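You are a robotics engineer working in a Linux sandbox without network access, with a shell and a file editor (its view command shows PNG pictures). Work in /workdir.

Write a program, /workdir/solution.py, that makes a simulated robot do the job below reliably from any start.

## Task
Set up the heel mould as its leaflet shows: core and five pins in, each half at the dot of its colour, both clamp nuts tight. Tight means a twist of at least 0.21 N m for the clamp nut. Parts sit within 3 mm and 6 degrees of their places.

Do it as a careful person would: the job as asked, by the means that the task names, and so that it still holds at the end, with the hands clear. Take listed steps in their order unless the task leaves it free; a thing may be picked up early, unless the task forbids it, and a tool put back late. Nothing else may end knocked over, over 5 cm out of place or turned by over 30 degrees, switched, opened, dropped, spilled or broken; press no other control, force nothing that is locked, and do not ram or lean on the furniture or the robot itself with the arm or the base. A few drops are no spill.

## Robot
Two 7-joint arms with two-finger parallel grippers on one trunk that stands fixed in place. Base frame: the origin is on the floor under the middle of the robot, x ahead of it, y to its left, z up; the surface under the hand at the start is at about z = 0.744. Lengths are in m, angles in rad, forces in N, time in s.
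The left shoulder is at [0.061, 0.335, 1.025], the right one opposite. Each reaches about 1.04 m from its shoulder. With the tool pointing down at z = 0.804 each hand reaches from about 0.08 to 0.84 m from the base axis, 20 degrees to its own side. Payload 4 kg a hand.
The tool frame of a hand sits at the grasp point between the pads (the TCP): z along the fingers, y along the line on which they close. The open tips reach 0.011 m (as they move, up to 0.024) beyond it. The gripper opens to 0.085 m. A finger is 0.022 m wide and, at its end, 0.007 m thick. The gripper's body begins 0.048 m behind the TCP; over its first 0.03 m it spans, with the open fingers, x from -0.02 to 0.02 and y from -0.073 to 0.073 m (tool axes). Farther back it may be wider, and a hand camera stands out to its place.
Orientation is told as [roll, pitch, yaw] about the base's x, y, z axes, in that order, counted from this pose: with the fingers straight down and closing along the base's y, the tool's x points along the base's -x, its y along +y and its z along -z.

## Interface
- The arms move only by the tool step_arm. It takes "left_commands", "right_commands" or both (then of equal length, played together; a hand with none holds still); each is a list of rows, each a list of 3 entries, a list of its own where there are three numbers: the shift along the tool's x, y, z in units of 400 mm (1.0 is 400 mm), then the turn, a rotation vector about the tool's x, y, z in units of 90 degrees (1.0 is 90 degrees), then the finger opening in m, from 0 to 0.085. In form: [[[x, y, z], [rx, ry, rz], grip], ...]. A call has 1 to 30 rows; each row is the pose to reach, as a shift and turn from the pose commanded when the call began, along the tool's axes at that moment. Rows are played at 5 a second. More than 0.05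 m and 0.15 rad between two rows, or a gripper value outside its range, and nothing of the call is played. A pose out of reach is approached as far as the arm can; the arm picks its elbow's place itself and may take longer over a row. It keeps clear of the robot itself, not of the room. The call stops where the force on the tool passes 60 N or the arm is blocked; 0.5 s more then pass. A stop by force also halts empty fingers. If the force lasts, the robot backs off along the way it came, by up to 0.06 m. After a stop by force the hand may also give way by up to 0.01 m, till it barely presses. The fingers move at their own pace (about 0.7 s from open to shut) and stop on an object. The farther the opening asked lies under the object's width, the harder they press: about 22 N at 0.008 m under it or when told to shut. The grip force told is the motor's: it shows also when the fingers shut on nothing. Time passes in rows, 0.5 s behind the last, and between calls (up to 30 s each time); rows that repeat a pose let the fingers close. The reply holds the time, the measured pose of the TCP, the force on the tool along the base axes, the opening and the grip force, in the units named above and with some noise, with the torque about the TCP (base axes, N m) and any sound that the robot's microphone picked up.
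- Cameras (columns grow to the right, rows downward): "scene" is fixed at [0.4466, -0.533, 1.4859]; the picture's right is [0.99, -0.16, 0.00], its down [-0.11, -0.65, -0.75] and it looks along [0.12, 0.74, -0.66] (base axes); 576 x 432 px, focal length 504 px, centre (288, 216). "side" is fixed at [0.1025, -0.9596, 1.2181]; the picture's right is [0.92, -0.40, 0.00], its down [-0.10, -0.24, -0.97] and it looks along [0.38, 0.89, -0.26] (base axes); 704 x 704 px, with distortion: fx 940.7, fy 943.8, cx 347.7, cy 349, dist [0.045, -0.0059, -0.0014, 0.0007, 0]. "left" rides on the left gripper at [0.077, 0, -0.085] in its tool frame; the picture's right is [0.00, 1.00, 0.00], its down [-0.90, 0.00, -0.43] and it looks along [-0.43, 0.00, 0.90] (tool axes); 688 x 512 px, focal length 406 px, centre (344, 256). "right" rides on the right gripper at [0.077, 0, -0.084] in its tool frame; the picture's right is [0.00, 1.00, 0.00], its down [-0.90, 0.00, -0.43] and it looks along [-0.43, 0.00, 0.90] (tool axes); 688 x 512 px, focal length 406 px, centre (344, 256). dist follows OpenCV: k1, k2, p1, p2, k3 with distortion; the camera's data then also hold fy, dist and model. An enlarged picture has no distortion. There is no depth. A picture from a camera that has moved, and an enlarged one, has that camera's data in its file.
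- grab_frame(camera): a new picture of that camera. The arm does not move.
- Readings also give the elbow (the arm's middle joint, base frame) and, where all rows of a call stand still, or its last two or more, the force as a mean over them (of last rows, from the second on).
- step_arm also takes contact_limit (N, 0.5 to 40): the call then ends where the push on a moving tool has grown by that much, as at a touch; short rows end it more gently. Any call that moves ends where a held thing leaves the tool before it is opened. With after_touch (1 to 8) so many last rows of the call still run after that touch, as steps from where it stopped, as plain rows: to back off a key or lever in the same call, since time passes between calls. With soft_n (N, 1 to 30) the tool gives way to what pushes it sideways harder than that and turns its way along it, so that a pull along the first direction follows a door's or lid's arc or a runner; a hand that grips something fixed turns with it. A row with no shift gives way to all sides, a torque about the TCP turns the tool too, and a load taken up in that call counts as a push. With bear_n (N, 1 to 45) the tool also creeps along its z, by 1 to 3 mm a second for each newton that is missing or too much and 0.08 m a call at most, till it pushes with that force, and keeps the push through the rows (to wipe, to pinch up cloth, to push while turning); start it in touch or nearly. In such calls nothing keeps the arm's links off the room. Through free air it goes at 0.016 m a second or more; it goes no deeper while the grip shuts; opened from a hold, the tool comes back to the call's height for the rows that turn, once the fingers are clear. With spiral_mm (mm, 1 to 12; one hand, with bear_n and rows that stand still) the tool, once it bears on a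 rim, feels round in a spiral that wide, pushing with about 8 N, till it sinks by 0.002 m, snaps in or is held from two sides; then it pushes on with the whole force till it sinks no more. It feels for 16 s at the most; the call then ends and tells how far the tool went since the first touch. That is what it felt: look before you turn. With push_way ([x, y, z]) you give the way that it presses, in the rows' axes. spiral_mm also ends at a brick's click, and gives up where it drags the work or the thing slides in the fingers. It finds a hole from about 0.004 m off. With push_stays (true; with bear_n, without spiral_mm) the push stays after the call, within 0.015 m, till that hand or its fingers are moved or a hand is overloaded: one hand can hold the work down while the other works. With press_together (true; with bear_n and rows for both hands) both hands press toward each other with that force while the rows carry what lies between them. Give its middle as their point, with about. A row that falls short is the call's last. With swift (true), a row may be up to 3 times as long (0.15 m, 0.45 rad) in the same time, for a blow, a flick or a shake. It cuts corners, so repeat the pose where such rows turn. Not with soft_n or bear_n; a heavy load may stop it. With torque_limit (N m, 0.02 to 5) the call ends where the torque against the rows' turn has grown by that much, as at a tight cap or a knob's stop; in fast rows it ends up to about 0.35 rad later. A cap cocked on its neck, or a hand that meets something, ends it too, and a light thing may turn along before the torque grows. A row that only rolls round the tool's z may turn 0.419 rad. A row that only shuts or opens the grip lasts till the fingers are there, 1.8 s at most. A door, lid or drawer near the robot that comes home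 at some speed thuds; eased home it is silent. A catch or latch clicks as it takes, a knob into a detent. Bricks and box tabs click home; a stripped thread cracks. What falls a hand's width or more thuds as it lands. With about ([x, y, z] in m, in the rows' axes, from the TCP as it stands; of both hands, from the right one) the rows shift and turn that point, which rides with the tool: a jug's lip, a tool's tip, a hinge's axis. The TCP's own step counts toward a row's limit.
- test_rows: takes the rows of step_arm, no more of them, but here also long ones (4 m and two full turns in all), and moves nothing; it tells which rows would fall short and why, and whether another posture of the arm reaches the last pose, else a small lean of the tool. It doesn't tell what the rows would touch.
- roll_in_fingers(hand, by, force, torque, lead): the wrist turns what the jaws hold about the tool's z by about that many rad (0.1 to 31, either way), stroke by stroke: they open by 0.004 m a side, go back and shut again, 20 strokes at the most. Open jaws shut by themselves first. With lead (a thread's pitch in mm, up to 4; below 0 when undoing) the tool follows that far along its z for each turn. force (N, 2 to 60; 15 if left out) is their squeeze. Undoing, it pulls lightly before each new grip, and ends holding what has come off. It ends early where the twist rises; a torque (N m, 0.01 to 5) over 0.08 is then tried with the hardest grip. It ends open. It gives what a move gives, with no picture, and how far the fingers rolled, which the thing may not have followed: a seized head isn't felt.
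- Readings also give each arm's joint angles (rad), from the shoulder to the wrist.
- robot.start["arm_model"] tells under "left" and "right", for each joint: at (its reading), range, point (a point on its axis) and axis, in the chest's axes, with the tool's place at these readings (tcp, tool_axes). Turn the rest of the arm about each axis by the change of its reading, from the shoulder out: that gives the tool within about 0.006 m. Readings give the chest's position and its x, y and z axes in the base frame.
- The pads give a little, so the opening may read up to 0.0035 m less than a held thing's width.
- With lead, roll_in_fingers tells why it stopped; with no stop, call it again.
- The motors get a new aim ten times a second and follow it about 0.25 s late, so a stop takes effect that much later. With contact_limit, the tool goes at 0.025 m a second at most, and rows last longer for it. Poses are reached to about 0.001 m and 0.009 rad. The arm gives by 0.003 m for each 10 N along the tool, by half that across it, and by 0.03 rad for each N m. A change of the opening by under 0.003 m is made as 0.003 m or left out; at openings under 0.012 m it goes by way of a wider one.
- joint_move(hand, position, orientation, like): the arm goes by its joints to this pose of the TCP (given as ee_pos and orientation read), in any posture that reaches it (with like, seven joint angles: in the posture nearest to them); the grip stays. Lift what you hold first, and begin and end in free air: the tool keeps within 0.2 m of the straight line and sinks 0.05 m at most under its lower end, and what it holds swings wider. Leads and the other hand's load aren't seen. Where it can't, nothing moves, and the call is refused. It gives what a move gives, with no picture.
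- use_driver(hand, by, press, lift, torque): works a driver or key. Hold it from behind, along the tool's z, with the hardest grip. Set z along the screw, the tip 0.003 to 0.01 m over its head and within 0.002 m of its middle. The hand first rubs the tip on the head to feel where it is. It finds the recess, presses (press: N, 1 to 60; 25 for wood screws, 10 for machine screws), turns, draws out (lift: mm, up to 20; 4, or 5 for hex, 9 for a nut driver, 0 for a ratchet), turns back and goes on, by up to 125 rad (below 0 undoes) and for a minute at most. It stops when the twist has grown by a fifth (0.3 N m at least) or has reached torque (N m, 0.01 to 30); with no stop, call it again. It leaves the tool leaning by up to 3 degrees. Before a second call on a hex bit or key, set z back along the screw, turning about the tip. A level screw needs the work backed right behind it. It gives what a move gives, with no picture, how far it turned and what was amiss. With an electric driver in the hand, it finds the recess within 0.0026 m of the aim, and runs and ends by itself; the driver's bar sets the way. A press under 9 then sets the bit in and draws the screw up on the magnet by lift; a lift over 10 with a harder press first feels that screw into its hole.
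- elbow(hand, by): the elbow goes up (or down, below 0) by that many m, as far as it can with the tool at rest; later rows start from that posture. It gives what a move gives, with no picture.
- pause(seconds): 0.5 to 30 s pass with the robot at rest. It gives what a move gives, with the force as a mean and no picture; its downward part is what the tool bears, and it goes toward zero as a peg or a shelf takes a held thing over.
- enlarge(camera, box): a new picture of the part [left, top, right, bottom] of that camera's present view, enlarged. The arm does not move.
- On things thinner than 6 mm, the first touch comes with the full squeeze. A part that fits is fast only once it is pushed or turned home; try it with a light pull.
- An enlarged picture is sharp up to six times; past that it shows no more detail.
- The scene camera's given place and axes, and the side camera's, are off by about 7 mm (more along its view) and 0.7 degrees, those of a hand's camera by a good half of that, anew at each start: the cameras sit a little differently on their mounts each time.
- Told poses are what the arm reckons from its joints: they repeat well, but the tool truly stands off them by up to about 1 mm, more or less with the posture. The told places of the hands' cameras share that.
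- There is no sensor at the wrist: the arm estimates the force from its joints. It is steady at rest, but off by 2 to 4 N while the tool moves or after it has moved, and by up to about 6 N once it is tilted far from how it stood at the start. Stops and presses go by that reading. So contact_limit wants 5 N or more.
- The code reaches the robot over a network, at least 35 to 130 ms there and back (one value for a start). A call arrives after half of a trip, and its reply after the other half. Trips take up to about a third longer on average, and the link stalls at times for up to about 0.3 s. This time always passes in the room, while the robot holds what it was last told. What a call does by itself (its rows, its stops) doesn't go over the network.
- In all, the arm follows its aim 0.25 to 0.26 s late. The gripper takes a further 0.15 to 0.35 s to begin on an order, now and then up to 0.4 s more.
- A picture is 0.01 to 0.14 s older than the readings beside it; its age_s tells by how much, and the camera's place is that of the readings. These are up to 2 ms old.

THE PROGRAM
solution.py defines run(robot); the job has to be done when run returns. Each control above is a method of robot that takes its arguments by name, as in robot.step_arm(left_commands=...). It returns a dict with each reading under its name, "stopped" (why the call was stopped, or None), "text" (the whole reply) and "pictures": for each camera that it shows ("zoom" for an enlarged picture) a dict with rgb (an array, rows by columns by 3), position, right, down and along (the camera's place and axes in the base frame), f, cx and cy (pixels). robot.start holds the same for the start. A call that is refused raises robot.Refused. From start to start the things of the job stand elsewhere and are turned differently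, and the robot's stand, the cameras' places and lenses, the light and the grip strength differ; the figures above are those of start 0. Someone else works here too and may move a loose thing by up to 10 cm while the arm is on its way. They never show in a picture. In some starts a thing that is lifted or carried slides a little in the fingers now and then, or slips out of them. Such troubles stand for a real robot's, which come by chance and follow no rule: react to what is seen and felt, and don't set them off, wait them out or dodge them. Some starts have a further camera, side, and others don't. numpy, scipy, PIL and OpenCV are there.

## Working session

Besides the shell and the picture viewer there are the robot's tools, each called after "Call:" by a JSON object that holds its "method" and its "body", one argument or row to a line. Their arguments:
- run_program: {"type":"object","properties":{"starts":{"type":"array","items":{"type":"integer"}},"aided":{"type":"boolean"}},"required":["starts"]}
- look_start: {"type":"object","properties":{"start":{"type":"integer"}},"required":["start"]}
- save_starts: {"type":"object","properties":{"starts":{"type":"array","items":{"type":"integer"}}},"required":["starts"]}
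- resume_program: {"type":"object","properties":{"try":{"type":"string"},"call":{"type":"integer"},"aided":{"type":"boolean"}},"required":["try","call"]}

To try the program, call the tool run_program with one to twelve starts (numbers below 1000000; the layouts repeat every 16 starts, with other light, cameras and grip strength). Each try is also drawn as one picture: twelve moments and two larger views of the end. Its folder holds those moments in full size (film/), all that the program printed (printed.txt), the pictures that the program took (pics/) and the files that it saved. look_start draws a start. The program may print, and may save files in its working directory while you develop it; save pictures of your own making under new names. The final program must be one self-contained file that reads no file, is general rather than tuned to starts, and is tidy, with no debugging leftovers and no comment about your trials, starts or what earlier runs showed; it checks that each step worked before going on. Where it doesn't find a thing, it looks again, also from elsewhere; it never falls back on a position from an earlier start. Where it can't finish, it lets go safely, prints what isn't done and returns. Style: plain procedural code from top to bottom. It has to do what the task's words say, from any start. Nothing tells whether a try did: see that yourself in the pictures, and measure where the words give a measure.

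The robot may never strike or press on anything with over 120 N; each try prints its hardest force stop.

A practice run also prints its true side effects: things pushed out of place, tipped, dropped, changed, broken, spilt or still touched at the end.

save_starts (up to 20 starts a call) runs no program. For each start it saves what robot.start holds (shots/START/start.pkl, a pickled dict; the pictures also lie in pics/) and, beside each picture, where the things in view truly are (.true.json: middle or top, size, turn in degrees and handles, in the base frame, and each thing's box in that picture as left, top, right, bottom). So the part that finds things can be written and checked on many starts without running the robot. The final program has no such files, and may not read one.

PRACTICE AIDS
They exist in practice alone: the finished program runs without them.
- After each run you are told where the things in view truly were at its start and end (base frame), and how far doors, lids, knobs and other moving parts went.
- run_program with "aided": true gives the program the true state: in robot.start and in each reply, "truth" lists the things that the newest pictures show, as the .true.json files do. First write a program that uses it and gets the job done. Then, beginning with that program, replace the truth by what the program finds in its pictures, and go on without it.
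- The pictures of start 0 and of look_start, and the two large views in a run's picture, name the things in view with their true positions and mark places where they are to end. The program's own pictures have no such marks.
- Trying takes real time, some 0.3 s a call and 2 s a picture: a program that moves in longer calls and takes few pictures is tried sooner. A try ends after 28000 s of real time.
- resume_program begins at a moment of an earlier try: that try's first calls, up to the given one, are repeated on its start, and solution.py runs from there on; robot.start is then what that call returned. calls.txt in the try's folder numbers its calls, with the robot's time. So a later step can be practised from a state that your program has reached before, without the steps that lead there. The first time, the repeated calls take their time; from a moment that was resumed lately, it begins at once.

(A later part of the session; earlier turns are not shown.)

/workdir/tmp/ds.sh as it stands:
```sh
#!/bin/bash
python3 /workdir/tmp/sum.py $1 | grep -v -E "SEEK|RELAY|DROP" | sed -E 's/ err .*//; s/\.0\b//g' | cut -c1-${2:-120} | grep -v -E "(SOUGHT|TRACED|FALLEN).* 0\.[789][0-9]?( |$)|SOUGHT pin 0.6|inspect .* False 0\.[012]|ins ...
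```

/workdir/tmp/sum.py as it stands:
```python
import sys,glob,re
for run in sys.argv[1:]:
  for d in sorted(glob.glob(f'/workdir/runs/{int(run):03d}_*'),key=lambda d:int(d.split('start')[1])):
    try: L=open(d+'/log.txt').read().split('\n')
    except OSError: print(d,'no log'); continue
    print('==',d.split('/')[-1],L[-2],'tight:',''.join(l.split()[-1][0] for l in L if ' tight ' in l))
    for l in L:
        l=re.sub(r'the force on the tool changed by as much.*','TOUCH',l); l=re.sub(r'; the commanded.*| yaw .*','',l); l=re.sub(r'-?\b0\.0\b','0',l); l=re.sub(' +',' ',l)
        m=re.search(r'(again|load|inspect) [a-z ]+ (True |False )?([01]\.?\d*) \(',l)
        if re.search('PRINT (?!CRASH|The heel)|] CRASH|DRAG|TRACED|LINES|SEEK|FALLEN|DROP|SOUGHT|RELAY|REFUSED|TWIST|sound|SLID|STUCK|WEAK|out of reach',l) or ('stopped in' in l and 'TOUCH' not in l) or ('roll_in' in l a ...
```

```bash
cd /workdir && tmp/ds.sh 34 150 2>/dev/null | grep -v -E "inspect pin True|SLID|joint 6" | head -150
```

```text
== 034_start19 [1233 1634s] cpu 291 tight: 
   [439 584s] STUCK (-0.6 0.7 6.3 | 0.3 0.3 -0.2) [-3.9, -1.3, 8.6]
   [446 587s] STUCK (-0.7 1 7.2 | -0.1 0.4 0.1) [-3.9, -2, 10.9]
   [453 592s] STUCK (-1.5 0.4 7.1 | 0.2 0.3 0.4) [-3.1, -0.4, 12.9]
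   [463 599s] STUCK (-2 1.1 7 | 0.3 0.5 0.2) [-2.6, 0.5, 15.7]
   [464 600s] PRINT the pin won't go in
   [475 611s] STUCK (-0.5 0.5 5.1 | 0.1 0.1 0.3) [-3.8, -1, 8.3]
   [482 615s] STUCK (-1 0.4 6.7 | 0.1 0.6 -0.2) [-4.3, -2.3, 8.9]
   [499 634s] again pin rack 0.16 () 
   [510 645s] inspect pin False 0.65 (-1.8 -1 8.9 | -18.8 25 -4.4)
   [574 714s] LINES [(1.1, [786, 204, 733], 0), (0.9, [910, 180, 825], 0.5), (0.8, [645, 51, 768], 0.9)]
   [582 729s] TRACED 0 None 
   [593 739s] inspect pin False 0.51 (-0.7 0.1 8.9 | 9.9 28.3 2.5)
   [597 739s] PRINT the pin is nowhere to be seen
   [597 739s] PRINT GAVE UP pin [([-20, 18, 4], 1), ([-20, -17, 4], 0), ([-135, 118, -11], 130), ([-98, 98, -2], 0), ([-66, 101, -1], 6), ([-13
   [699 875s] TRACED 0 None 
   [699 875s] SOUGHT pin 0.55 (736.1 127.5 754.2 | 92 90 0)
   [713 911s] TRACED 0 None 
   [713 911s] PRINT the pin wasn't caught by the fingers
   [796 1010s] DRAG pin rack left (752.5 190.5 770.9 | 0 0 -51.6) (750.7 202.3 770.9 | 0 0 -51.6) to (749.2 202.6 731.2 | 0 0 98.4)
   [821 1073s] inspect pin False 0.69 (-1.6 -0.9 3.7 | -2.2 14 -0.3)
   [911 1215s] STUCK (0.4 -0.9 3.1 | -0.5 0.1 -0.1) [-4, -1.3, 3.2]
   [938 1241s] inspect pin False 0.69 (-1.6 -1.2 4.1 | -3.2 14.3 -0.4)
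   [1113 1509s] STUCK (-0.1 1 4.8 | 0.1 0.3 -0.1) [-3.9, -0.7, 8.6]
   [1118 1510s] load pin 0.64 (-0.8 0.8 1.4 | -0.1 -0.2 -0.1)
   [1121 1514s] STUCK (0.4 0 2.9 | 0.1 0.1 0) [-2.4, -0.5, 7]
   [1129 1520s] STUCK (0.4 0.5 4.4 | -0.1 -0.2 0.1) [-3.2, -1.2, 7.7]
   [1139 1528s] STUCK (0 1 5.2 | 0.1 0.4 -0.3) [-2.8, 0.9, 8.8]
   [1140 1529s] PRINT the pin won't go in
   [1148 1538s] STUCK (-0.4 0.3 5.1 | 0.4 0.2 0.1) [-5.5, 0.4, 7.4]
   [1155 1542s] STUCK (0.1 0.2 5.3 | -0.2 0.5 0.1) [-5.2, -1.1, 8.4]
   [1163 1549s] STUCK (-0.2 0.3 3.6 | 0.3 0.2 0.2) [-4.2, -0.2, 7.5]
   [1171 1554s] STUCK (-0.5 1 8.2 | 0.1 0.7 -0.2) [-5.6, 1.2, 13.2]
   [1172 1555s] PRINT the pin won't go in
   [1233 1634s] PRINT Not done: chase frame, red half, blue half, top plate, sprue bush, clamp nut, clamp nut, tightening the nuts.
== 034_start21 [714 1113s] cpu 253 tight: 
   [325 451s] PRINT the pin wasn't caught by the fingers
   [334 489s] < step_arm stopped in row 4 (left hand): the held thing left the tool
   [334 489s] PRINT the pin slipped out of the fingers
   [415 587s] PRINT the pin is out of the fingers' reach
   [415 587s] PRINT GAVE UP pin [([-21, 17, 3], 0), ([-90, 88, -20], 90), ([-69, 121, -2], 0), ([-37, 121, -2], 0), ([-5, 122, -2], 0), ([-68
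   [515 749s] PRINT the pin is out of the fingers' reach
   [515 749s] PRINT GAVE UP pin [([-21, 17, 3], 0), ([-90, 88, -20], 90), ([-18, 57, 2], 90), ([-37, 121, -2], 0), ([-5, 122, -2], 0), ([-69,
   [605 898s] PRINT the pin is out of the fingers' reach
   [605 898s] PRINT GAVE UP pin [([-21, 17, 3], 0), ([-90, 88, -20], 90), ([-18, 57, 2], 90), ([-24, 91, -20], 90), ([-5, 122, -2], 0), ([-37
   [708 1074s] PRINT the pin is out of the fingers' reach
   [708 1074s] PRINT GAVE UP pin [([-21, 17, 3], 0), ([-90, 88, -20], 90), ([-18, 57, 2], 90), ([-24, 91, -20], 90), ([-28, 85, -17], 102), ([-
   [714 1113s] PRINT Not done: chase frame, red half, blue half, top plate, sprue bush, clamp nut, clamp nut, tightening the nuts.
== 034_start34 [2093 2821s] cpu 366 tight: 
   [282 353s] inspect pin False 0.53 (-1.2 -0.9 -0.1 | 0.2 1.9 0)
   [352 423s] LINES [(2.5, [661, -113, 767], 0), (1.4, [766, -197, 774], 0.9), (1.3, [875, -193, 830], 0)]
   [427 569s] STUCK (-1.3 0.1 4.1 | -0.1 0.4 0) [-1.2, -3.4, 2.2]
   [434 572s] STUCK (-0.7 -0.3 4.6 | -0.3 0.1 0.2) [0.6, -3.6, 2.7]
   [441 576s] STUCK (-0.4 -0.4 3.2 | -0.4 0 0.1) [0.6, -3.9, 1.6]
   [448 580s] STUCK (-0.9 -0.4 5.5 | -0.4 0.3 0) [-0.3, -4.6, 7]
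   [449 581s] PRINT the pin won't go in
   [479 640s] STUCK (0 1.3 4.3 | 0.1 0.2 0.3) [-1.4, -2.9, 3.4]
   [486 643s] STUCK (-0.8 0.9 4.6 | 0 0.4 -0.2) [0.1, -1.5, 4.6]
   [495 648s] STUCK (-0.5 0.8 2.8 | 0.3 0.4 -0.1) [-1.2, -2.7, 0.9]
   [502 653s] STUCK (0.4 1.1 5.9 | 0.2 0.5 0.1) [0.8, -2.9, 3.6]
   [503 654s] PRINT the pin won't go in
   [533 713s] STUCK (-0.6 -0.3 3.9 | -0.2 0.1 0.3) [-0.1, -1.5, 2.3]
   [540 716s] STUCK (-0.9 -0.4 4.7 | -0.8 0.2 -0.1) [-1.2, -3.3, 2.2]
   [550 722s] STUCK (-1.1 -0.2 3.5 | -0.4 0.3 0) [-0.9, -1.7, 0.5]
   [559 728s] STUCK (-1.4 0 5.1 | -0.5 0.2 0.1) [-1.1, -3.8, 5.7]
   [560 729s] PRINT the pin won't go in
   [590 787s] STUCK (-0.4 0.9 3.7 | -0.1 0.4 0) [-1.5, -3.1, 3.1]
   [598 792s] STUCK (-0.1 0.7 4.1 | 0.1 0.3 0.2) [1.1, -2.5, 3.1]
   [606 796s] STUCK (0 0.3 3.4 | 0.5 0.3 0) [-0.9, -1.8, 1.3]
   [613 800s] STUCK (-0.6 1 5.6 | 0.1 0.9 0) [-0.9, -0.8, 5]
   [614 801s] PRINT the pin won't go in
   [645 861s] STUCK (-0.7 -0.2 4.2 | -0.4 0.1 0) [-0.7, -2.9, 3.9]
   [652 865s] STUCK (-0.7 0 4.4 | -0.2 0.2 -0.1) [-1, -2.3, 3.8]
   [660 870s] STUCK (-1.2 -0.1 3.7 | -0.4 0 0.1) [1.1, -3.1, 2.8]
   [667 873s] STUCK (-1.4 -0.7 5.9 | -0.4 0.3 -0.1) [0, -2.5, 4.7]
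   [668 874s] PRINT the pin won't go in
   [698 934s] STUCK (0.1 0.2 3.2 | 0.2 0.1 0.2) [0.1, -3.4, 2.9]
   [706 939s] STUCK (-0.2 0.6 4.5 | 0.2 0.4 0) [-1.4, -3.1, 3.8]
   [716 944s] STUCK (-0.3 1.4 3.7 | 0.1 0 -0.3) [-0.4, -1.6, -0.4]
   [723 948s] STUCK (-0.3 0.7 5.6 | 0.1 0.6 0.1) [1.1, -2.5, 3.1]
   [724 949s] PRINT the pin won't go in
   [732 956s] STUCK (-1.1 0.6 4.4 | 0.2 0.4 0) [1.3, -2.1, 3.8]
   [739 959s] STUCK (0.1 0.7 4.4 | 0.2 0.6 0.1) [-1.6, -3, 1.9]
   [746 963s] STUCK (-0.1 0.5 3.2 | 0 0.2 0.2) [-0.4, -2.9, 1]
   [754 968s] STUCK (-0.4 1.1 5.3 | 0.1 0.7 -0.2) [-0.7, -0.7, 5]
   [755 968s] PRINT the pin won't go in
   [786 1028s] STUCK (-0.7 -0.1 3.6 | -0.4 0.2 0) [-0.3, -2.3, 2.1]
   [793 1032s] STUCK (-0.7 -0.5 4.7 | -0.2 0 0.2) [1.7, -3.3, 2.5]
   [801 1036s] STUCK (-1.3 -0.5 3.5 | -0.5 0.2 0.1) [-0.5, -1.6, 1.1]
   [809 1041s] STUCK (-0.9 -0.2 5.8 | -0.6 0.2 0) [-1.7, -1.5, 3.9]
   [810 1042s] PRINT the pin won't go in
   [945 1233s] TRACED 0 None 
   [945 1233s] SOUGHT pin 0.55 (754.3 -193.5 760.9 | -100 90 0)
   [959 1267s] TRACED 0 None 
   [959 1267s] PRINT the pin wasn't caught by the fingers
   [1056 1382s] TRACED 0 None 
   [1056 1382s] SOUGHT pin 0.55 (747.9 -102.5 760.9 | 88 90 0)
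   [1086 1437s] TRACED 0 None 
   [1086 1437s] PRINT the pin wasn't caught by the fingers
   [1175 1538s] TRACED 0 None 
   [1175 1538s] SOUGHT pin 0.55 (748.1 -54.5 761 | 92 90 0)
   [1208 1595s] TRACED 0 None 
   [1208 1595s] PRINT the pin wasn't caught by the fingers
   [1298 1695s] TRACED 0 None 
   [1298 1695s] SOUGHT pin 0.55 (750.3 -52.5 761 | 100 90 0)
   [1338 1762s] TRACED 0 None 
   [1338 1762s] PRINT the pin wasn't caught by the fingers
   [1434 1869s] TRACED 0 None 
   [1434 1869s] SOUGHT pin 0.55 (750.3 -52.5 761 | 100 90 0)
   [1479 1938s] TRACED 0 None 
   [1479 1938s] PRINT the pin wasn't caught by the fingers
   [1479 1938s] PRINT GAVE UP pin [([-20, 18, 3], 1), ([48, 114, -20], 90), ([-20, 135, -2], 6), ([13, 139, -2], 0), ([44, 144, -2], 0), ([45
   [1493 1960s] again pin 0.62 (-3.4 -1.9 0.1 | 0 0 0.1)
   [1531 2003s] inspect pin False 0.37 (-0.6 0 1 | -7.2 -6.3 0.4)
   [1647 2161s] inspect pin False 0.38 (-1.1 0.5 0.4 | -5.1 -7 0.3)
   [1695 2225s] inspect pin False 0.5 (-0.7 0 -1.1 | -5 8.8 -0.4)
   [1724 2254s] inspect pin False 0.37 (-0.6 0.2 0.5 | -5.6 -7.4 0.4)
   [1931 2558s] inspect pin False 0.36 (0.9 -1.9 3.8 | -14.7 -3.6 0.5)
   [2093 2821s] PRINT Not done: chase frame, red half, blue half, top plate, sprue bush, clamp nut, clamp nut, tightening the nuts.
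== 034_start41 [1282 2070s] cpu 328 tight: 
   [272 406s] PRINT the pin wasn't caught by the fingers
   [287 450s] PRINT the pin wasn't caught by the fingers
   [317 530s] PRINT the pin wasn't caught by the fingers
   [331 573s] PRINT the pin wasn't caught by the fingers
   [670 1088s] inspect pin False 0.67 (1.1 0.3 0.8 | -4.4 4 -0.2)
   [797 1300s] TRACED 0 None 
   [797 1300s] PRINT the pin wasn't caught by the fingers
   [800 1304s] again pin rack 0.13 () 
   [920 1527s] TRACED 0 None 
   [920 1527s] PRINT the pin wasn't caught by the fingers
   [1089 1780s] again pin 0.53 ()
   [1089 1780s] PRINT the pin isn't where it was
   [1282 2070s] PRINT Not done: chase frame, red half, blue half, top plate, sprue bush, clamp nut, clamp nut, tightening the nuts.
== 034_start43 [1485 2005s] cpu 264 tight: 
   [147 174s] again core 0.67 (0.4 0.3 0 | 0 0 0.1)
   [702 884s] inspect pin False 0.4 (0.1 -2 6.1 | -22.7 -5.4 1.1)
   [764 957s] LINES [(2.7, [750, -132, 774], 1), (1.2, [769, -68, 772], 0.9), (1.2, [761, -98, 772], 0.9)]
   [770 964s] inspect pin False 0.61 (0.5 -0.4 6.3 | 2.4 -1.5 0)
   [782 983s] load pin 0.54 (0 0 0 | 0 0 0)
   [1016 1323s] < step_arm stopped in row 4 (right hand): the held thing left the tool
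   [1016 1323s] PRINT the pin slipped out of the fingers
   [1158 1527s] < step_arm stopped in row 4 (right hand): the held thing left the tool
   [1158 1527s] PRINT the pin slipped out of the fingers
   [1273 1689s] < step_arm stopped in row 4 (right hand): the held thing left the tool
   [1273 1689s] PRINT the pin slipped out of the fingers
   [1367 1798s] LINES [(2.1, [702, -233, 745], 0), (1.6, [699, -239, 766], 0), (1.3, [742, -191, 774], 1)]
   [1485 2005s] PRINT Not done: chase frame, red half, blue half, top plate, sprue bush, clamp nut, clamp nut, tightening the nuts.
== 034_start47 [1141 1668s] cpu 229 tight: 
   [376 530s] inspect pin False 0.43 (0.4 0.4 -0.2 | -8.4 -1.3 0.1)
   [493 730s] STUCK (-0.6 -0.4 6.5 | -0.1 0.4 0.2) [-2.4, -0.8, 10.1]
```

```bash
cd /workdir && wc -l src/*.py && cat src/g_job.py
```

```text
   384 src/a_shapes.py
   309 src/b_vision.py
   290 src/c_motion.py
   478 src/d_sight.py
    28 src/drops.py
   182 src/e_plan.py
   256 src/f_handle.py
   113 src/g_job.py
    34 src/hooks.py
    11 src/lab.py
    68 src/z_debug.py
  2153 total


# ---------------------------------------------------------------- the job

def thing_of(name):
    return Record(name=name, shape=SHAPES[name], pose=None, score=0.0, last_pose=None,
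                  seated=name == "base plate", tried=[], nudges=0)


def job_of(robot):
    things = [thing_of(name) for name in [*SHAPES, "clamp nut"] + ["pin"] * 4]
    job = Record(robot=robot, arms=[arm_of(robot.start, hand) for hand in HANDS], things=things,
                 floor=BENCH_HEIGHT, clutter=np.zeros((0, 3)), room=np.zeros((0, 3)))
    job.base, job.rack = named(job, "base plate") + named(job, "pin rack")
    return job


def step_of(name, host, place, way):
    """place: (x, y, z) on the host. way: the part's way in, as rows of x and y from its place, z and pitch."""
    path = [pose_of(MM * np.array([place[0] + x, place[1] + y, z]), (0, pitch * DEG, 0)) for x, y, z, pitch in way]
    return Record(name=name, host=host, goal=pose_of(MM * np.array(place)), path=path, thing=None,
                  height=MM * {"clamp nut": 10, "pin": 2.2}.get(name, 1.5),
                  lean=DEG * {"clamp nut": 1, "sprue bush": 91}.get(name, 31))


def straight(start, end):
    return [(0, 0, start, 0), (0, 0, end, 0)]


def leaflet(base, top):
    """The steps in their order. The core goes in round end first, the halves slide in from where there is room."""
    return [step_of("core", base, (0, 0, -12),
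                    [(-1.5, 0, 5, 10), (-1.5, 0, -0.8, 10), (0.6, 0, -0.8, 10), (0.5, 0, -3.5, 0), (0, 0, -12, 0)]),
            *[step_of("pin", base, (*hole, -12), straight(2.5, -4.5)) for hole in PIN_HOLES],
            step_of("chase frame", base, (0, 0, 0), straight(56.5, 0)),
            step_of("red half", base, (0, 0, 0), [(0, 1.2, 21, 0), (0, 1.2, 8, 0), (0, -0.8, 3, 0), (0, -0.8, 0, 0)]),
            step_of("blue half", base, (0, 0, 0), [(0, 2, 28.5, 0), (0, 2, 22, 0), (0, 0.1, 17, 0), (0, 0.1, 0, 0)]),
            step_of("top plate", base, (0, 0, 26), straight(56.5, 26)),
            step_of("sprue bush", top, (0, 0, 0.5), straight(16.5, 3)),
            *[step_of("clamp nut", base, (*stud, 40), straight(56.5, 48)) for stud in STUDS]]


def get_bearings(job):
    """Find the base plate, learn how the cameras sit, and map the bench."""
    for arm in job.arms:
        unwind(job, arm)
    find_base(job)
    poses = []
    for arm in job.arms:
        make_way(job, arm, job.base.pose[:3, 3] - (0, 0.12 * arm.side, 0))
        poses.append(calibrate(job, arm))
    job.base.pose = between(*poses, 0.5)
    job.floor = job.base.pose[2, 3] - PLATE_HEIGHT
    survey(job)
    for pin, seat in zip(named(job, "pin"), rack_seats(job)):
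        pin.pose = seat
    return True


def fit_part(job, step):
    """Take a step further. Tells whether its part has been seen to sit at its place."""
    thing = step.thing = next(thing for thing in named(job, step.name) if not thing.seated)
    goal = step.host.pose @ step.goal
    if thing.pose is None:
        seek(job, thing, goal)
    if not is_over(thing, goal, step.height):
        bring(job, step, goal)
    if thing.pose is not None and is_over(thing, goal, step.height):
        if thing.name == "clamp nut":
            run_down(job, thing, goal)
        thing.seated = True
    return thing.seated


def clamp(job, steps):
    """Tighten the nuts in turn. Tells whether neither gave any more."""
    return all([tighten(job, step.thing, step.host.pose @ step.goal) for step in steps[::-1]])


def empty_hands(job):
    for arm in job.arms:
        if arm.load is not None:
            put_aside(job, arm)


def withdraw(job):
    if job.base.pose is not None:
        stand_back(job)
    return True


def persist(job, task, *details):
    """Repeat a task, with empty hands each time, till it tells that it is done or seems hopeless."""
    for _ in range(20):
        try:
            empty_hands(job)
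            if task(job, *details):
                return True
        except (Trouble, job.robot.Refused) as trouble:
            print(f"Setback: {trouble}.")
    return False


def run(robot):
    job = job_of(robot)
    steps = leaflet(job.base, *named(job, "top plate"))
    tasks = [("finding the parts", get_bearings), *[(step.name, fit_part, step) for step in steps],
             ("tightening the nuts", clamp, steps[-2:])]
    while tasks and persist(job, *tasks[0][1:]):
        tasks.pop(0)
    if not persist(job, withdraw):
        tasks.append(("clearing the hands", withdraw))
    print("Not done: " + ", ".join(task[0] for task in tasks) + "." if tasks else "The heel mould is set up.")
```

```bash
cd /workdir && cat src/f_handle.py src/e_plan.py
```

```text
# ---------------------------------------------------------------- handling the parts

THREAD_PITCH = 1.25 * MM
NUT_GAP = 0.6 * MM
TIGHT, TWIST = 0.21, 0.35


def reach_down(job, arm, tool, further=0.0):
    """Lower the open fingers around a thing, or further, to touch what it lies on. Tells whether they got there."""
    follow(job, arm, [raised(tool, HOVER - 0.015), raised(tool, -further)], 0.004, contact_limit=TOUCH)
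    return arm.tool[2, 3] < tool[2, 3] + 2.5 * MM


def close_in(job, arm, point):
    """Slide the open fingers along till a point lies well between their pads, or till they touch something."""
    aside = apply(inverse(arm.aim), point)[0]
    shift = (aside - np.clip(aside, -7 * MM, 7 * MM)) * arm.aim[:3, 0] * (1, 1, 0)
    follow(job, arm, [shifted(arm.aim, shift)], 0.002, contact_limit=TOUCH)


def lift_off(job, arm):
    follow(job, arm, [raised(arm.aim, 0.02), within_reach(arm, raised(arm.aim, HOVER))], 0.012)


def left_at(job, thing, pose):
    """Note about where a thing was left. It is measured anew before it is gripped again, a lying pin at once."""
    thing.pose = pose
    lying, middle = is_lying_pin(thing), middle_of(thing)
    forget(thing)
    if lying:
        trace_pin(job, thing, middle, pose[:3, 2])


def pick(job, thing, move):
    arm, hold, thing.pose = move.arm, move.hold, move.start
    make_way(job, arm, thing.pose[:3, 3])
    set_fingers(job, arm, opening_for(hold))
    travel(job, arm, raised(thing.pose @ hold.tool, HOVER))
    if thing.name != "pin" or thing.pose[2, 2] > 0.9:
        if not (confirm(job, arm, thing) and close_to(thing.pose, move.start, 0.015, 9 * DEG)):
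            raise Trouble(f"the {thing.name} isn't where it was")
    if reach_down(job, arm, thing.pose @ hold.tool, is_lying_pin(thing) * (2 * MM + 15 * MM * abs(thing.pose[2, 2]))):
        if thing.name == "pin" and hold.width > 0.02:
            close_in(job, arm, middle_of(thing))
        set_fingers(job, arm, 0.0)
    if not -min(4 * MM, hold.width / 2) < arm.width - hold.width < 3 * MM:
        set_fingers(job, arm, opening_for(hold))
        lift_off(job, arm)
        thing.tried += [move.grip] * 2
        left_at(job, thing, thing.pose)
        raise Trouble(f"the {thing.name} wasn't caught by the fingers")
    along_pads = (inverse(thing.pose @ hold.tool) @ arm.tool)[:3, 3] * (1, 0, 1)
    arm.load, arm.grip, arm.gripped = thing, hold, arm.width
    arm.hold = hold.tool @ pose_of(along_pads)
    forget(thing)
    follow(job, arm, [raised(arm.aim, 0.03)], 0.008)


def let_go(job, arm):
    unload(arm)
    set_fingers(job, arm, arm.gripped + CLEARANCE)
    lift_off(job, arm)


def measure_load(job, arm):
    """See how the part really sits in the fingers; it may have slid or swung between them."""
    thing, pose = arm.load, held_pose(arm)
    views = views_of_mould(job, apply(pose, thing.shape.middle), thing.shape.radius)
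    pads = views[HANDS.index(arm.hand)].tool @ pose_of((0, 0, tip_reach(arm.width) - 5 * MM))
    pose = shifted(pose, -pads[:3, 1] * (inverse(pads) @ pose @ arm.grip.tool)[1, 3])
    guesses = [pads @ pose_of((4 * MM * x, 0, 4 * MM * z), (0, 8 * DEG * turn, 0)) @ inverse(pads) @ pose
               for x, z, turn in nearest_first(1, 1, 2)]
    score, pose = best_fit(views, thing.shape, guesses, bodies(job),
                           [2 * MM, 0.4 * MM, 2 * MM, 0.01, 0.05, 0.02], 2.5 * MM, pads)
    if score > LIKELY:
        arm.hold = inverse(pose) @ arm.tool


def steer(job, arm, target):
    """Bring the load to a pose as closely as the arm's small steps allow."""
    for _ in range(4):
        follow(job, arm, [target @ arm.hold], 0.003, contact_limit=TOUCH)
        if length((held_pose(arm) - target)[:2, 3]) < 0.6 * MM:
            return


def lower(job, arm, path):
    """Lead the load through the poses till it bears on something. Gives how far it stays above the last."""
    follow(job, arm, [pose @ arm.hold for pose in path], 0.0015, contact_limit=TOUCH)
    return held_pose(arm)[2, 3] - path[-1][2, 3]


def put_in(job, arm, path):
    """Carry the load to the start of a path, lead it to the end and let go."""
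    make_way(job, arm)
    travel(job, arm, raised(path[0], 0.012) @ arm.hold)
    for aside in (0, 0, 1.2 * MM, -1.2 * MM):
        measure_load(job, arm)
        arm.hold = arm.hold @ pose_of((aside, 0, 0))
        steer(job, arm, path[0])
        if lower(job, arm, path[1:]) < 2 * MM:
            let_go(job, arm)
            return
        follow(job, arm, [raised(arm.aim, (path[0] - held_pose(arm))[2, 3] + 0.006)], 0.005)
    raise Trouble(f"the {arm.load.name} won't go in")


def set_down(job, arm, rest):
    """Put the load on the bench, or a pin in the rack."""
    thing = arm.load
    if thing.name == "pin" and abs(rest[2, 2]) > 0.9:
        put_in(job, arm, [raised(rest, 7 * MM), rest])
    else:
        make_way(job, arm, rest[:3, 3])
        travel(job, arm, raised(rest, 0.02) @ arm.hold)
        lower(job, arm, [raised(rest, -MM)])
        let_go(job, arm)
    left_at(job, thing, rest)


def put_aside(job, arm):
    """Put the load down where it rests well, or failing that the way it hangs."""
    thing, points, hold = arm.load, obstacles(job), Record(tool=arm.hold, width=arm.gripped)
    choices = [rest for rank, rest in rests(job, thing, points) if rank == 0]
    cost, rest = ranked(stances(job, thing, rest, [(arm, hold)], HOVER, points)[0] for rest in choices)[-1]
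    if cost == np.inf:
        rest = shifted(held_pose(arm), (choices[-1] - held_pose(arm))[:3, 3])
        rest = raised(rest, job.floor - lowest(rest @ arm.hold, swept_boxes(arm)))
    set_down(job, arm, rest)


def press(job, arm, point):
    """Push a part home with the shut fingertips, till its top is at the point."""
    set_fingers(job, arm, 0.0)
    tips = apply(arm.aim, np.array([-np.clip(0.05 * arm.aim[2, 0], -7 * MM, 7 * MM), 2 * MM, tip_reach(0)]))
    tool = shifted(arm.aim, point - tips)
    follow(job, arm, [raised(tool, 0.04), raised(tool, 0.015)], 0.005, contact_limit=TOUCH)
    follow(job, arm, [raised(tool, -0.005)], 0.002, contact_limit=TOUCH)
    lift_off(job, arm)


def drag(job, thing, will_do):
    """Draw a thing over the bench to a pose that will do. Tells whether there was a way."""
    way = plan_drag(job, thing, will_do)
    if way is None:
        return False
    arm, tool, sweep = way
    make_way(job, arm, tool[:3, 3])
    set_fingers(job, arm, 0.0)
    travel(job, arm, raised(tool, HOVER))
    if reach_down(job, arm, tool, 3 * MM):
        follow(job, arm, [arm.aim] * 3 + [move @ arm.aim for move in sweep], 0.004,
               bear_n=TOUCH, push_way=(-arm.aim[2, :3]).tolist())
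    lift_off(job, arm)
    left_at(job, thing, sweep[-1] @ thing.pose)
    return True


def draw_out(job, thing):
    """Draw a part that can't be gripped into the open. Tells whether there was a way."""
    points, grips = obstacles(job, thing), list(product(job.arms, thing.shape.holds))
    return drag(job, thing, lambda pose: least(stances(job, thing, pose, grips, HOVER, points)) < 3.5)


def make_room(job, thing):
    """Draw a loose neighbour a little away from a part that can't be gripped. Tells whether there was a way."""
    tree = cKDTree(apply(thing.pose, thing.shape.skin))

    def gap(other, pose):
        return tree.query(apply(pose, other.shape.skin))[0].min()

    for near, other in ranked((gap(other, other.pose), other) for other in loose_things(job))[::-1]:
        if other is not thing and near < 0.03 and other.nudges < 2 and drag(
                job, other, lambda pose: close_to(pose, other.pose, 0.018, DEG) and gap(other, pose) > near + 0.008):
            other.nudges += 1
            forget(thing)
            return True
    return False


def is_over(thing, goal, height):
    """Whether a part sits square over its place, and no higher above it than this."""
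    shift = middle_of(thing) - apply(goal, thing.shape.middle)
    nearest = min(twins(thing.shape, thing.pose), key=lambda twin: length(turn_between(goal, twin)))
    turn = length(turn_between(goal, nearest)[:3 if thing.shape.turns in (1, 2) else 2])
    return length(shift[:2]) < 2.4 * MM and -3 * MM < shift[2] < height and turn < 5.3 * DEG


def bring(job, step, goal):
    """Make one move with a part: to its place, or to a spot from where it can be taken there."""
    thing = step.thing
    move = plan(job, thing, step)
    if move is None:
        remedies = (make_room, draw_out) if thing.name == "pin" else (draw_out, make_room)
        if not any(remedy(job, thing) for remedy in remedies):
            lose(thing, "is out of the fingers' reach")
        return
    pick(job, thing, move)
    if not move.final:
        set_down(job, move.arm, move.end)
        return
    twist = inverse(step.host.pose @ step.path[-1]) @ move.end
    put_in(job, move.arm, [step.host.pose @ pose @ twist for pose in step.path])
    if thing.name == "pin" or not (inspect(job, thing, goal) and is_over(thing, goal, step.height)):
        spot = apply(goal @ twist, np.r_[move.hold.spot, 0])
        press(job, move.arm, np.r_[spot[:2], apply(goal, thing.shape.corners)[:, 2].max()])
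        if not inspect(job, thing, goal):
            lose(thing, "isn't at its place")


def turn_nut(job, nut, goal, angle):
    """Come down on a nut that is on its stud, turn it by an angle or till it is tight, and look at it.

    Gives the twist that it has borne, if that stopped the turning.
    """
    holds = [hold for hold in nut.shape.holds if lean_of(hold) < DEG]
    on_stud = raised(goal, nut.pose[2, 3] - goal[2, 3]) @ yawed(turn_between(goal, nut.pose)[2])
    ways = [(arm, twin @ hold.tool) for arm in job.arms for twin in twins(nut.shape, on_stud) for hold in holds]
    arm, tool = min(ways, key=lambda way: effort(job, *way, HOVER) + length((way[0].tool - way[1])[:3, 3]))
    make_way(job, arm)
    set_fingers(job, arm, opening_for(holds[0]))
    travel(job, arm, raised(tool, HOVER))
    if not reach_down(job, arm, tool):
        raise Trouble("something is in the fingers' way at a clamp nut")
    stopped = ""
    while angle > 1.5 and not stopped:
        reply = take_readings(arm, job.robot.roll_in_fingers(hand=arm.hand, by=float(min(angle, 31)), torque=TWIST,
                                                             lead=THREAD_PITCH / MM))
        angle, stopped = angle - max(reply["fingers rolled"], 1.0), reply["stopped"] or ""
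    lift_off(job, arm)
    if not inspect(job, nut, goal):
        lose(nut, "isn't on its stud")
    told = re.search(r"([0-9.]+) N m", stopped)
    return float(told[1]) if told else TWIST * ("torque asked" in stopped)


def run_down(job, nut, goal):
    """Screw a nut down to just over the top plate; tightened alone, it would lever the plate up."""
    for _ in range(5):
        gap = nut.pose[2, 3] - goal[2, 3]
        if gap < 2 * NUT_GAP:
            return
        turn_nut(job, nut, goal, 2 * np.pi * min(gap - NUT_GAP, 0.8 * gap) / THREAD_PITCH)
    raise Trouble("a clamp nut won't run down its stud")


def tighten(job, nut, goal):
    """Twist a nut hard. Tells whether it sat on the top plate and bore the twist without turning."""
    if nut.pose is None:
        seek(job, nut, goal)
    before = nut.pose
    twist = turn_nut(job, nut, goal, 12)
    stayed = any(close_to(before, twin, MM, 8 * DEG) for twin in twins(nut.shape, nut.pose))
    return twist > 1.2 * TIGHT and stayed and is_over(nut, goal, 2.4 * MM)


# ---------------------------------------------------------------- choosing a grip

HOVER = 0.055
CLEARANCE = 9 * MM


def opening_for(hold):
    return hold.width + CLEARANCE


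def lean_of(hold):
    return np.arccos(np.clip(-hold.tool[2, 2], -1, 1))


def effort(job, arm, tool, rise):
    """The cost of having the tool at a pose and of rising from it; infinite where the arm can't."""
    if abs(tool[2, 1]) > 0.55 or tool[2, 2] > -0.2:
        return np.inf
    out = outward(job, arm, apply(tool, np.array([[0, 0, 0], [0, 0, -WRIST_TO_TCP]])))
    if out.min() < -0.15 or out.max() > STATION_END - 0.06:
        return np.inf
    watched_from = (np.cos(112 * DEG), -arm.side * np.sin(112 * DEG))
    return (strain(arm, tool) + strain(arm, raised(tool, rise)) + np.arccos(-tool[2, 2].clip(-1, 1)) / (20 * DEG)
            + 10 * max(out[1] - 0.35, 0) + 10 * abs(tool[2, 1])
            + 0.3 * (tool[:2, 0] @ watched_from) ** 2 + 0.15 * (1 - arm.side * tool[1, 0]))


def crowding(job, points, tool, opening):
    """The cost of having the gripper this near to the points, open and as it closes; infinite where it would touch."""
    boxes = gripper_boxes(opening)
    boxes[:3, 0, 1] -= CLEARANCE / 2
    boxes[3:6, 1, 1] += CLEARANCE / 2
    bottom = lowest(tool, boxes[:6])
    if bottom < job.floor + 0.4 * MM or lowest(tool, boxes[6:]) < job.floor + 8 * MM:
        return np.inf
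    room = gaps(points[points[:, 2] > bottom - 0.4 * MM], tool, boxes)
    room = min(room[:6].min(), room[6:].min() / 3)
    return 5 * max(1 - room / (5 * MM), 0) ** 2 if room > 0.8 * MM else np.inf


def around(job, points, spot):
    """Those of the points that a hand at work on the spot could meet."""
    return points[length(points[:, :2] - spot[:2]) < 0.15 + 2 * (points[:, 2] - job.floor)]


def stances(job, thing, pose, grips, rise, points):
    """For each (arm, hold) grip, the (cost, twin pose) of the best way to stand with the part at a pose."""
    points, poses, found = around(job, points, pose[:3, 3]), twins(thing.shape, pose), []
    for arm, hold in grips:
        best = (np.inf, None)
        for cost, twin in ranked((effort(job, arm, twin @ hold.tool, rise), twin) for twin in poses)[::-1]:
            if cost < best[0]:
                cost += crowding(job, points, twin @ hold.tool, opening_for(hold))
                best = (cost, twin) if cost < best[0] else best
        found.append(best)
    return found


def rests(job, thing, points):
    """Poses in which a part can be put down: at a few roomy spots before the mould, a pin also in the rack.

    Gives (rank, pose); the lower the rank, the nearer the part is to standing upright.
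    """
    room = cKDTree(points[:, :2]).query(job.room[:, :2])[0] - thing.shape.radius
    merit = np.minimum(room, 0.07) - 0.2 * length(job.room[:, :2] - job.base.pose[:2, 3] * (0.7, 0.5))
    spots = []
    for spot in job.room[np.argsort(-merit)][np.sort(-merit) < 0.2 - merit.max()]:
        if len(spots) < 4 and all(length(spot - other) > 0.08 for other in spots):
            spots.append(spot)
    seats = [(0, raised(seat, 6.5 * MM)) for seat in rack_seats(job) if thing.name == "pin"]
    return seats + [(rank, shifted(resting(thing.shape, tilt, yaw), spot)) for spot in spots
                    for rank, tilt in enumerate(tumbled(thing.shape).tilts)
                    for yaw in yaws_of(thing.shape, tilt, 30 * DEG)]


def leeway(thing):
    """Poses that will do for gripping a part, its own first; a lying pin can be caught a little beside or askew."""
    if not is_lying_pin(thing):
        return [thing.pose]
    middle, side = middle_of(thing), unit(np.cross(UP, thing.pose[:3, 2]))
    return [shifted(turned(thing.pose, middle, turn * 5 * DEG), aside * MM * side)
            for aside, turn in nearest_first(3, 3)]


def least(entries):
    return min(entry[0] for entry in entries)


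def ways_to_take(job, thing, grips, points):
    """The stances for picking a part up. Grips that were tried count as dearer, so that none is repeated for ever."""
    options = []
    for pose in leeway(thing):
        found = [(cost + 0.5 * thing.tried.count(i), twin)
                 for i, (cost, twin) in enumerate(stances(job, thing, pose, grips, HOVER, points))]
        options.append((least(found) + 0.05 * len(options), found))
        if least(options) < 1.5 + 0.05 * len(options):
            break
    return ranked(options)[-1][1]


def ways_to_place(job, thing, step, grips, points):
    """The stances for leading a part into its place."""
    first, last = step.host.pose @ step.path[0], step.host.pose @ step.path[-1]
    found = stances(job, thing, last, grips, (first - last)[2, 3] + 0.01, points)
    return [(np.inf, None) if end is None or lean_of(hold) > step.lean
            else (cost + strain(arm, first @ inverse(last) @ end @ hold.tool), end)
            for (cost, end), (arm, hold) in zip(found, grips)]


def costs_of(found):
    return np.array([cost for cost, _ in found])


def stopovers(job, thing, grips, placing, points):
    """For each grip, the (cost to the very end, twin pose) of the best place to put the part down and grip it anew."""
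    ranks, poses = zip(*rests(job, thing, points))
    table = [stances(job, thing, pose, grips, HOVER, points) for pose in poses]
    costs, to_go = np.array([costs_of(row) for row in table]), costs_of(placing)
    for _ in range(4):
        onward = 2 + 2 * np.array(ranks) + np.minimum((costs + to_go).min(axis=1), 80)
        totals = costs + onward[:, None]
        to_go = np.minimum(to_go, totals.min(axis=0))
    return [(totals[best, i], table[best][i][1]) for i, best in enumerate(totals.argmin(axis=0))]


def plan(job, thing, step):
    """The next move for a part: straight to its place, or else to a spot where it can be gripped anew, or None."""
    points, grips = obstacles(job, thing), list(product(job.arms, thing.shape.holds))
    taking = ways_to_take(job, thing, grips, points)
    if least(taking) == np.inf:
        return None
    ends = placing = ways_to_place(job, thing, step, grips, points)

    def totals(found):
        return costs_of(taking) + costs_of(found)

    if totals(placing).min() > 5:
        ends = min(placing, stopovers(job, thing, grips, placing, points), key=lambda found: totals(found).min())
    grip = int(totals(ends).argmin())
    if totals(ends)[grip] == np.inf:
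        return None
    thing.tried.append(grip)
    arm, hold = grips[grip]
    return Record(grip=grip, arm=arm, hold=hold, start=taking[grip][1], end=ends[grip][1], final=ends is placing)


def plan_drag(job, thing, will_do):
    """How to draw a thing, with the shut fingertips on it, to the nearest pose that will do and is untried.

    Gives the arm, its pose on the thing and the displacements on the way, or None.
    The rack takes its pins along; a pin that is drawn sideways soon rolls off.
    """
    moving = [thing] + [pin for pin in named(job, "pin") if thing is job.rack and not pin.seated]
    heights, skin = height_map(job, *moving), apply(thing.pose, thing.shape.skin)
    spot = skin[np.argmax(3 * skin[:, 2] - length((skin - skin.mean(0))[:, :2]))]
    at_first, later = (around(job, obstacles(job, *left_out), spot) for left_out in ([thing], moving))
    way = thing.pose[:2, 2 if abs(thing.pose[2, 2]) < 0.5 else 0]
    heading = yawed(np.arctan2(way[1], way[0]))

    def cost_of(arm, tool, points):
        return effort(job, arm, tool, HOVER) + crowding(job, points, tool, 0)

    tips = [shifted(heading, spot) @ pose_of((6 * MM * x, 5 * MM * y, 0)) for x, y in nearest_first(3, 1)]
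    tips = [tip for tip in tips if length(skin - tip[:3, 3]).min() < 5.5 * MM]
    touches = [(cost_of(arm, tip @ hold.tool, at_first) + length(tip[:3, 3] - spot) / 0.005, arm, tip @ hold.tool)
               for arm, tip, hold in product(job.arms, tips, holds_at(0, 0, 0, 0, (0, 12, 30), DOWN, range(0, 360, 15)))]
    touches = [touch for touch in ranked(touches)[-150:] if touch[0] < np.inf]
    for x, y, turn in nearest_first(6, 1 if thing.name == "pin" else 6, 3 * (thing is not job.rack))[1:]:
        shift = apply(heading, 0.012 * np.array([x, y, 0]))
        sweep = [pose_of(spot + share * shift, share * turn * 20 * DEG * UP) @ pose_of(-spot)
                 for share in np.linspace(0, 1, 5)]
        overlaps = [(sample(heights, cell_of(apply(move, skin))) > skin[:, 2] + 2 * MM).sum() for move in sweep]
        free = max(overlaps) <= 1.3 * overlaps[0]
        if touches and free and (x, y, turn) not in thing.tried and will_do(sweep[-1] @ thing.pose):
            cost, arm, tool = ranked((cost + sum(cost_of(arm, pose, later) for pose in sweep[2::2] @ tool), arm, tool)
                                     for cost, arm, tool in touches)[-1]
            if cost < np.inf:
                thing.tried.append((x, y, turn))
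                return arm, tool, sweep
    return None
```

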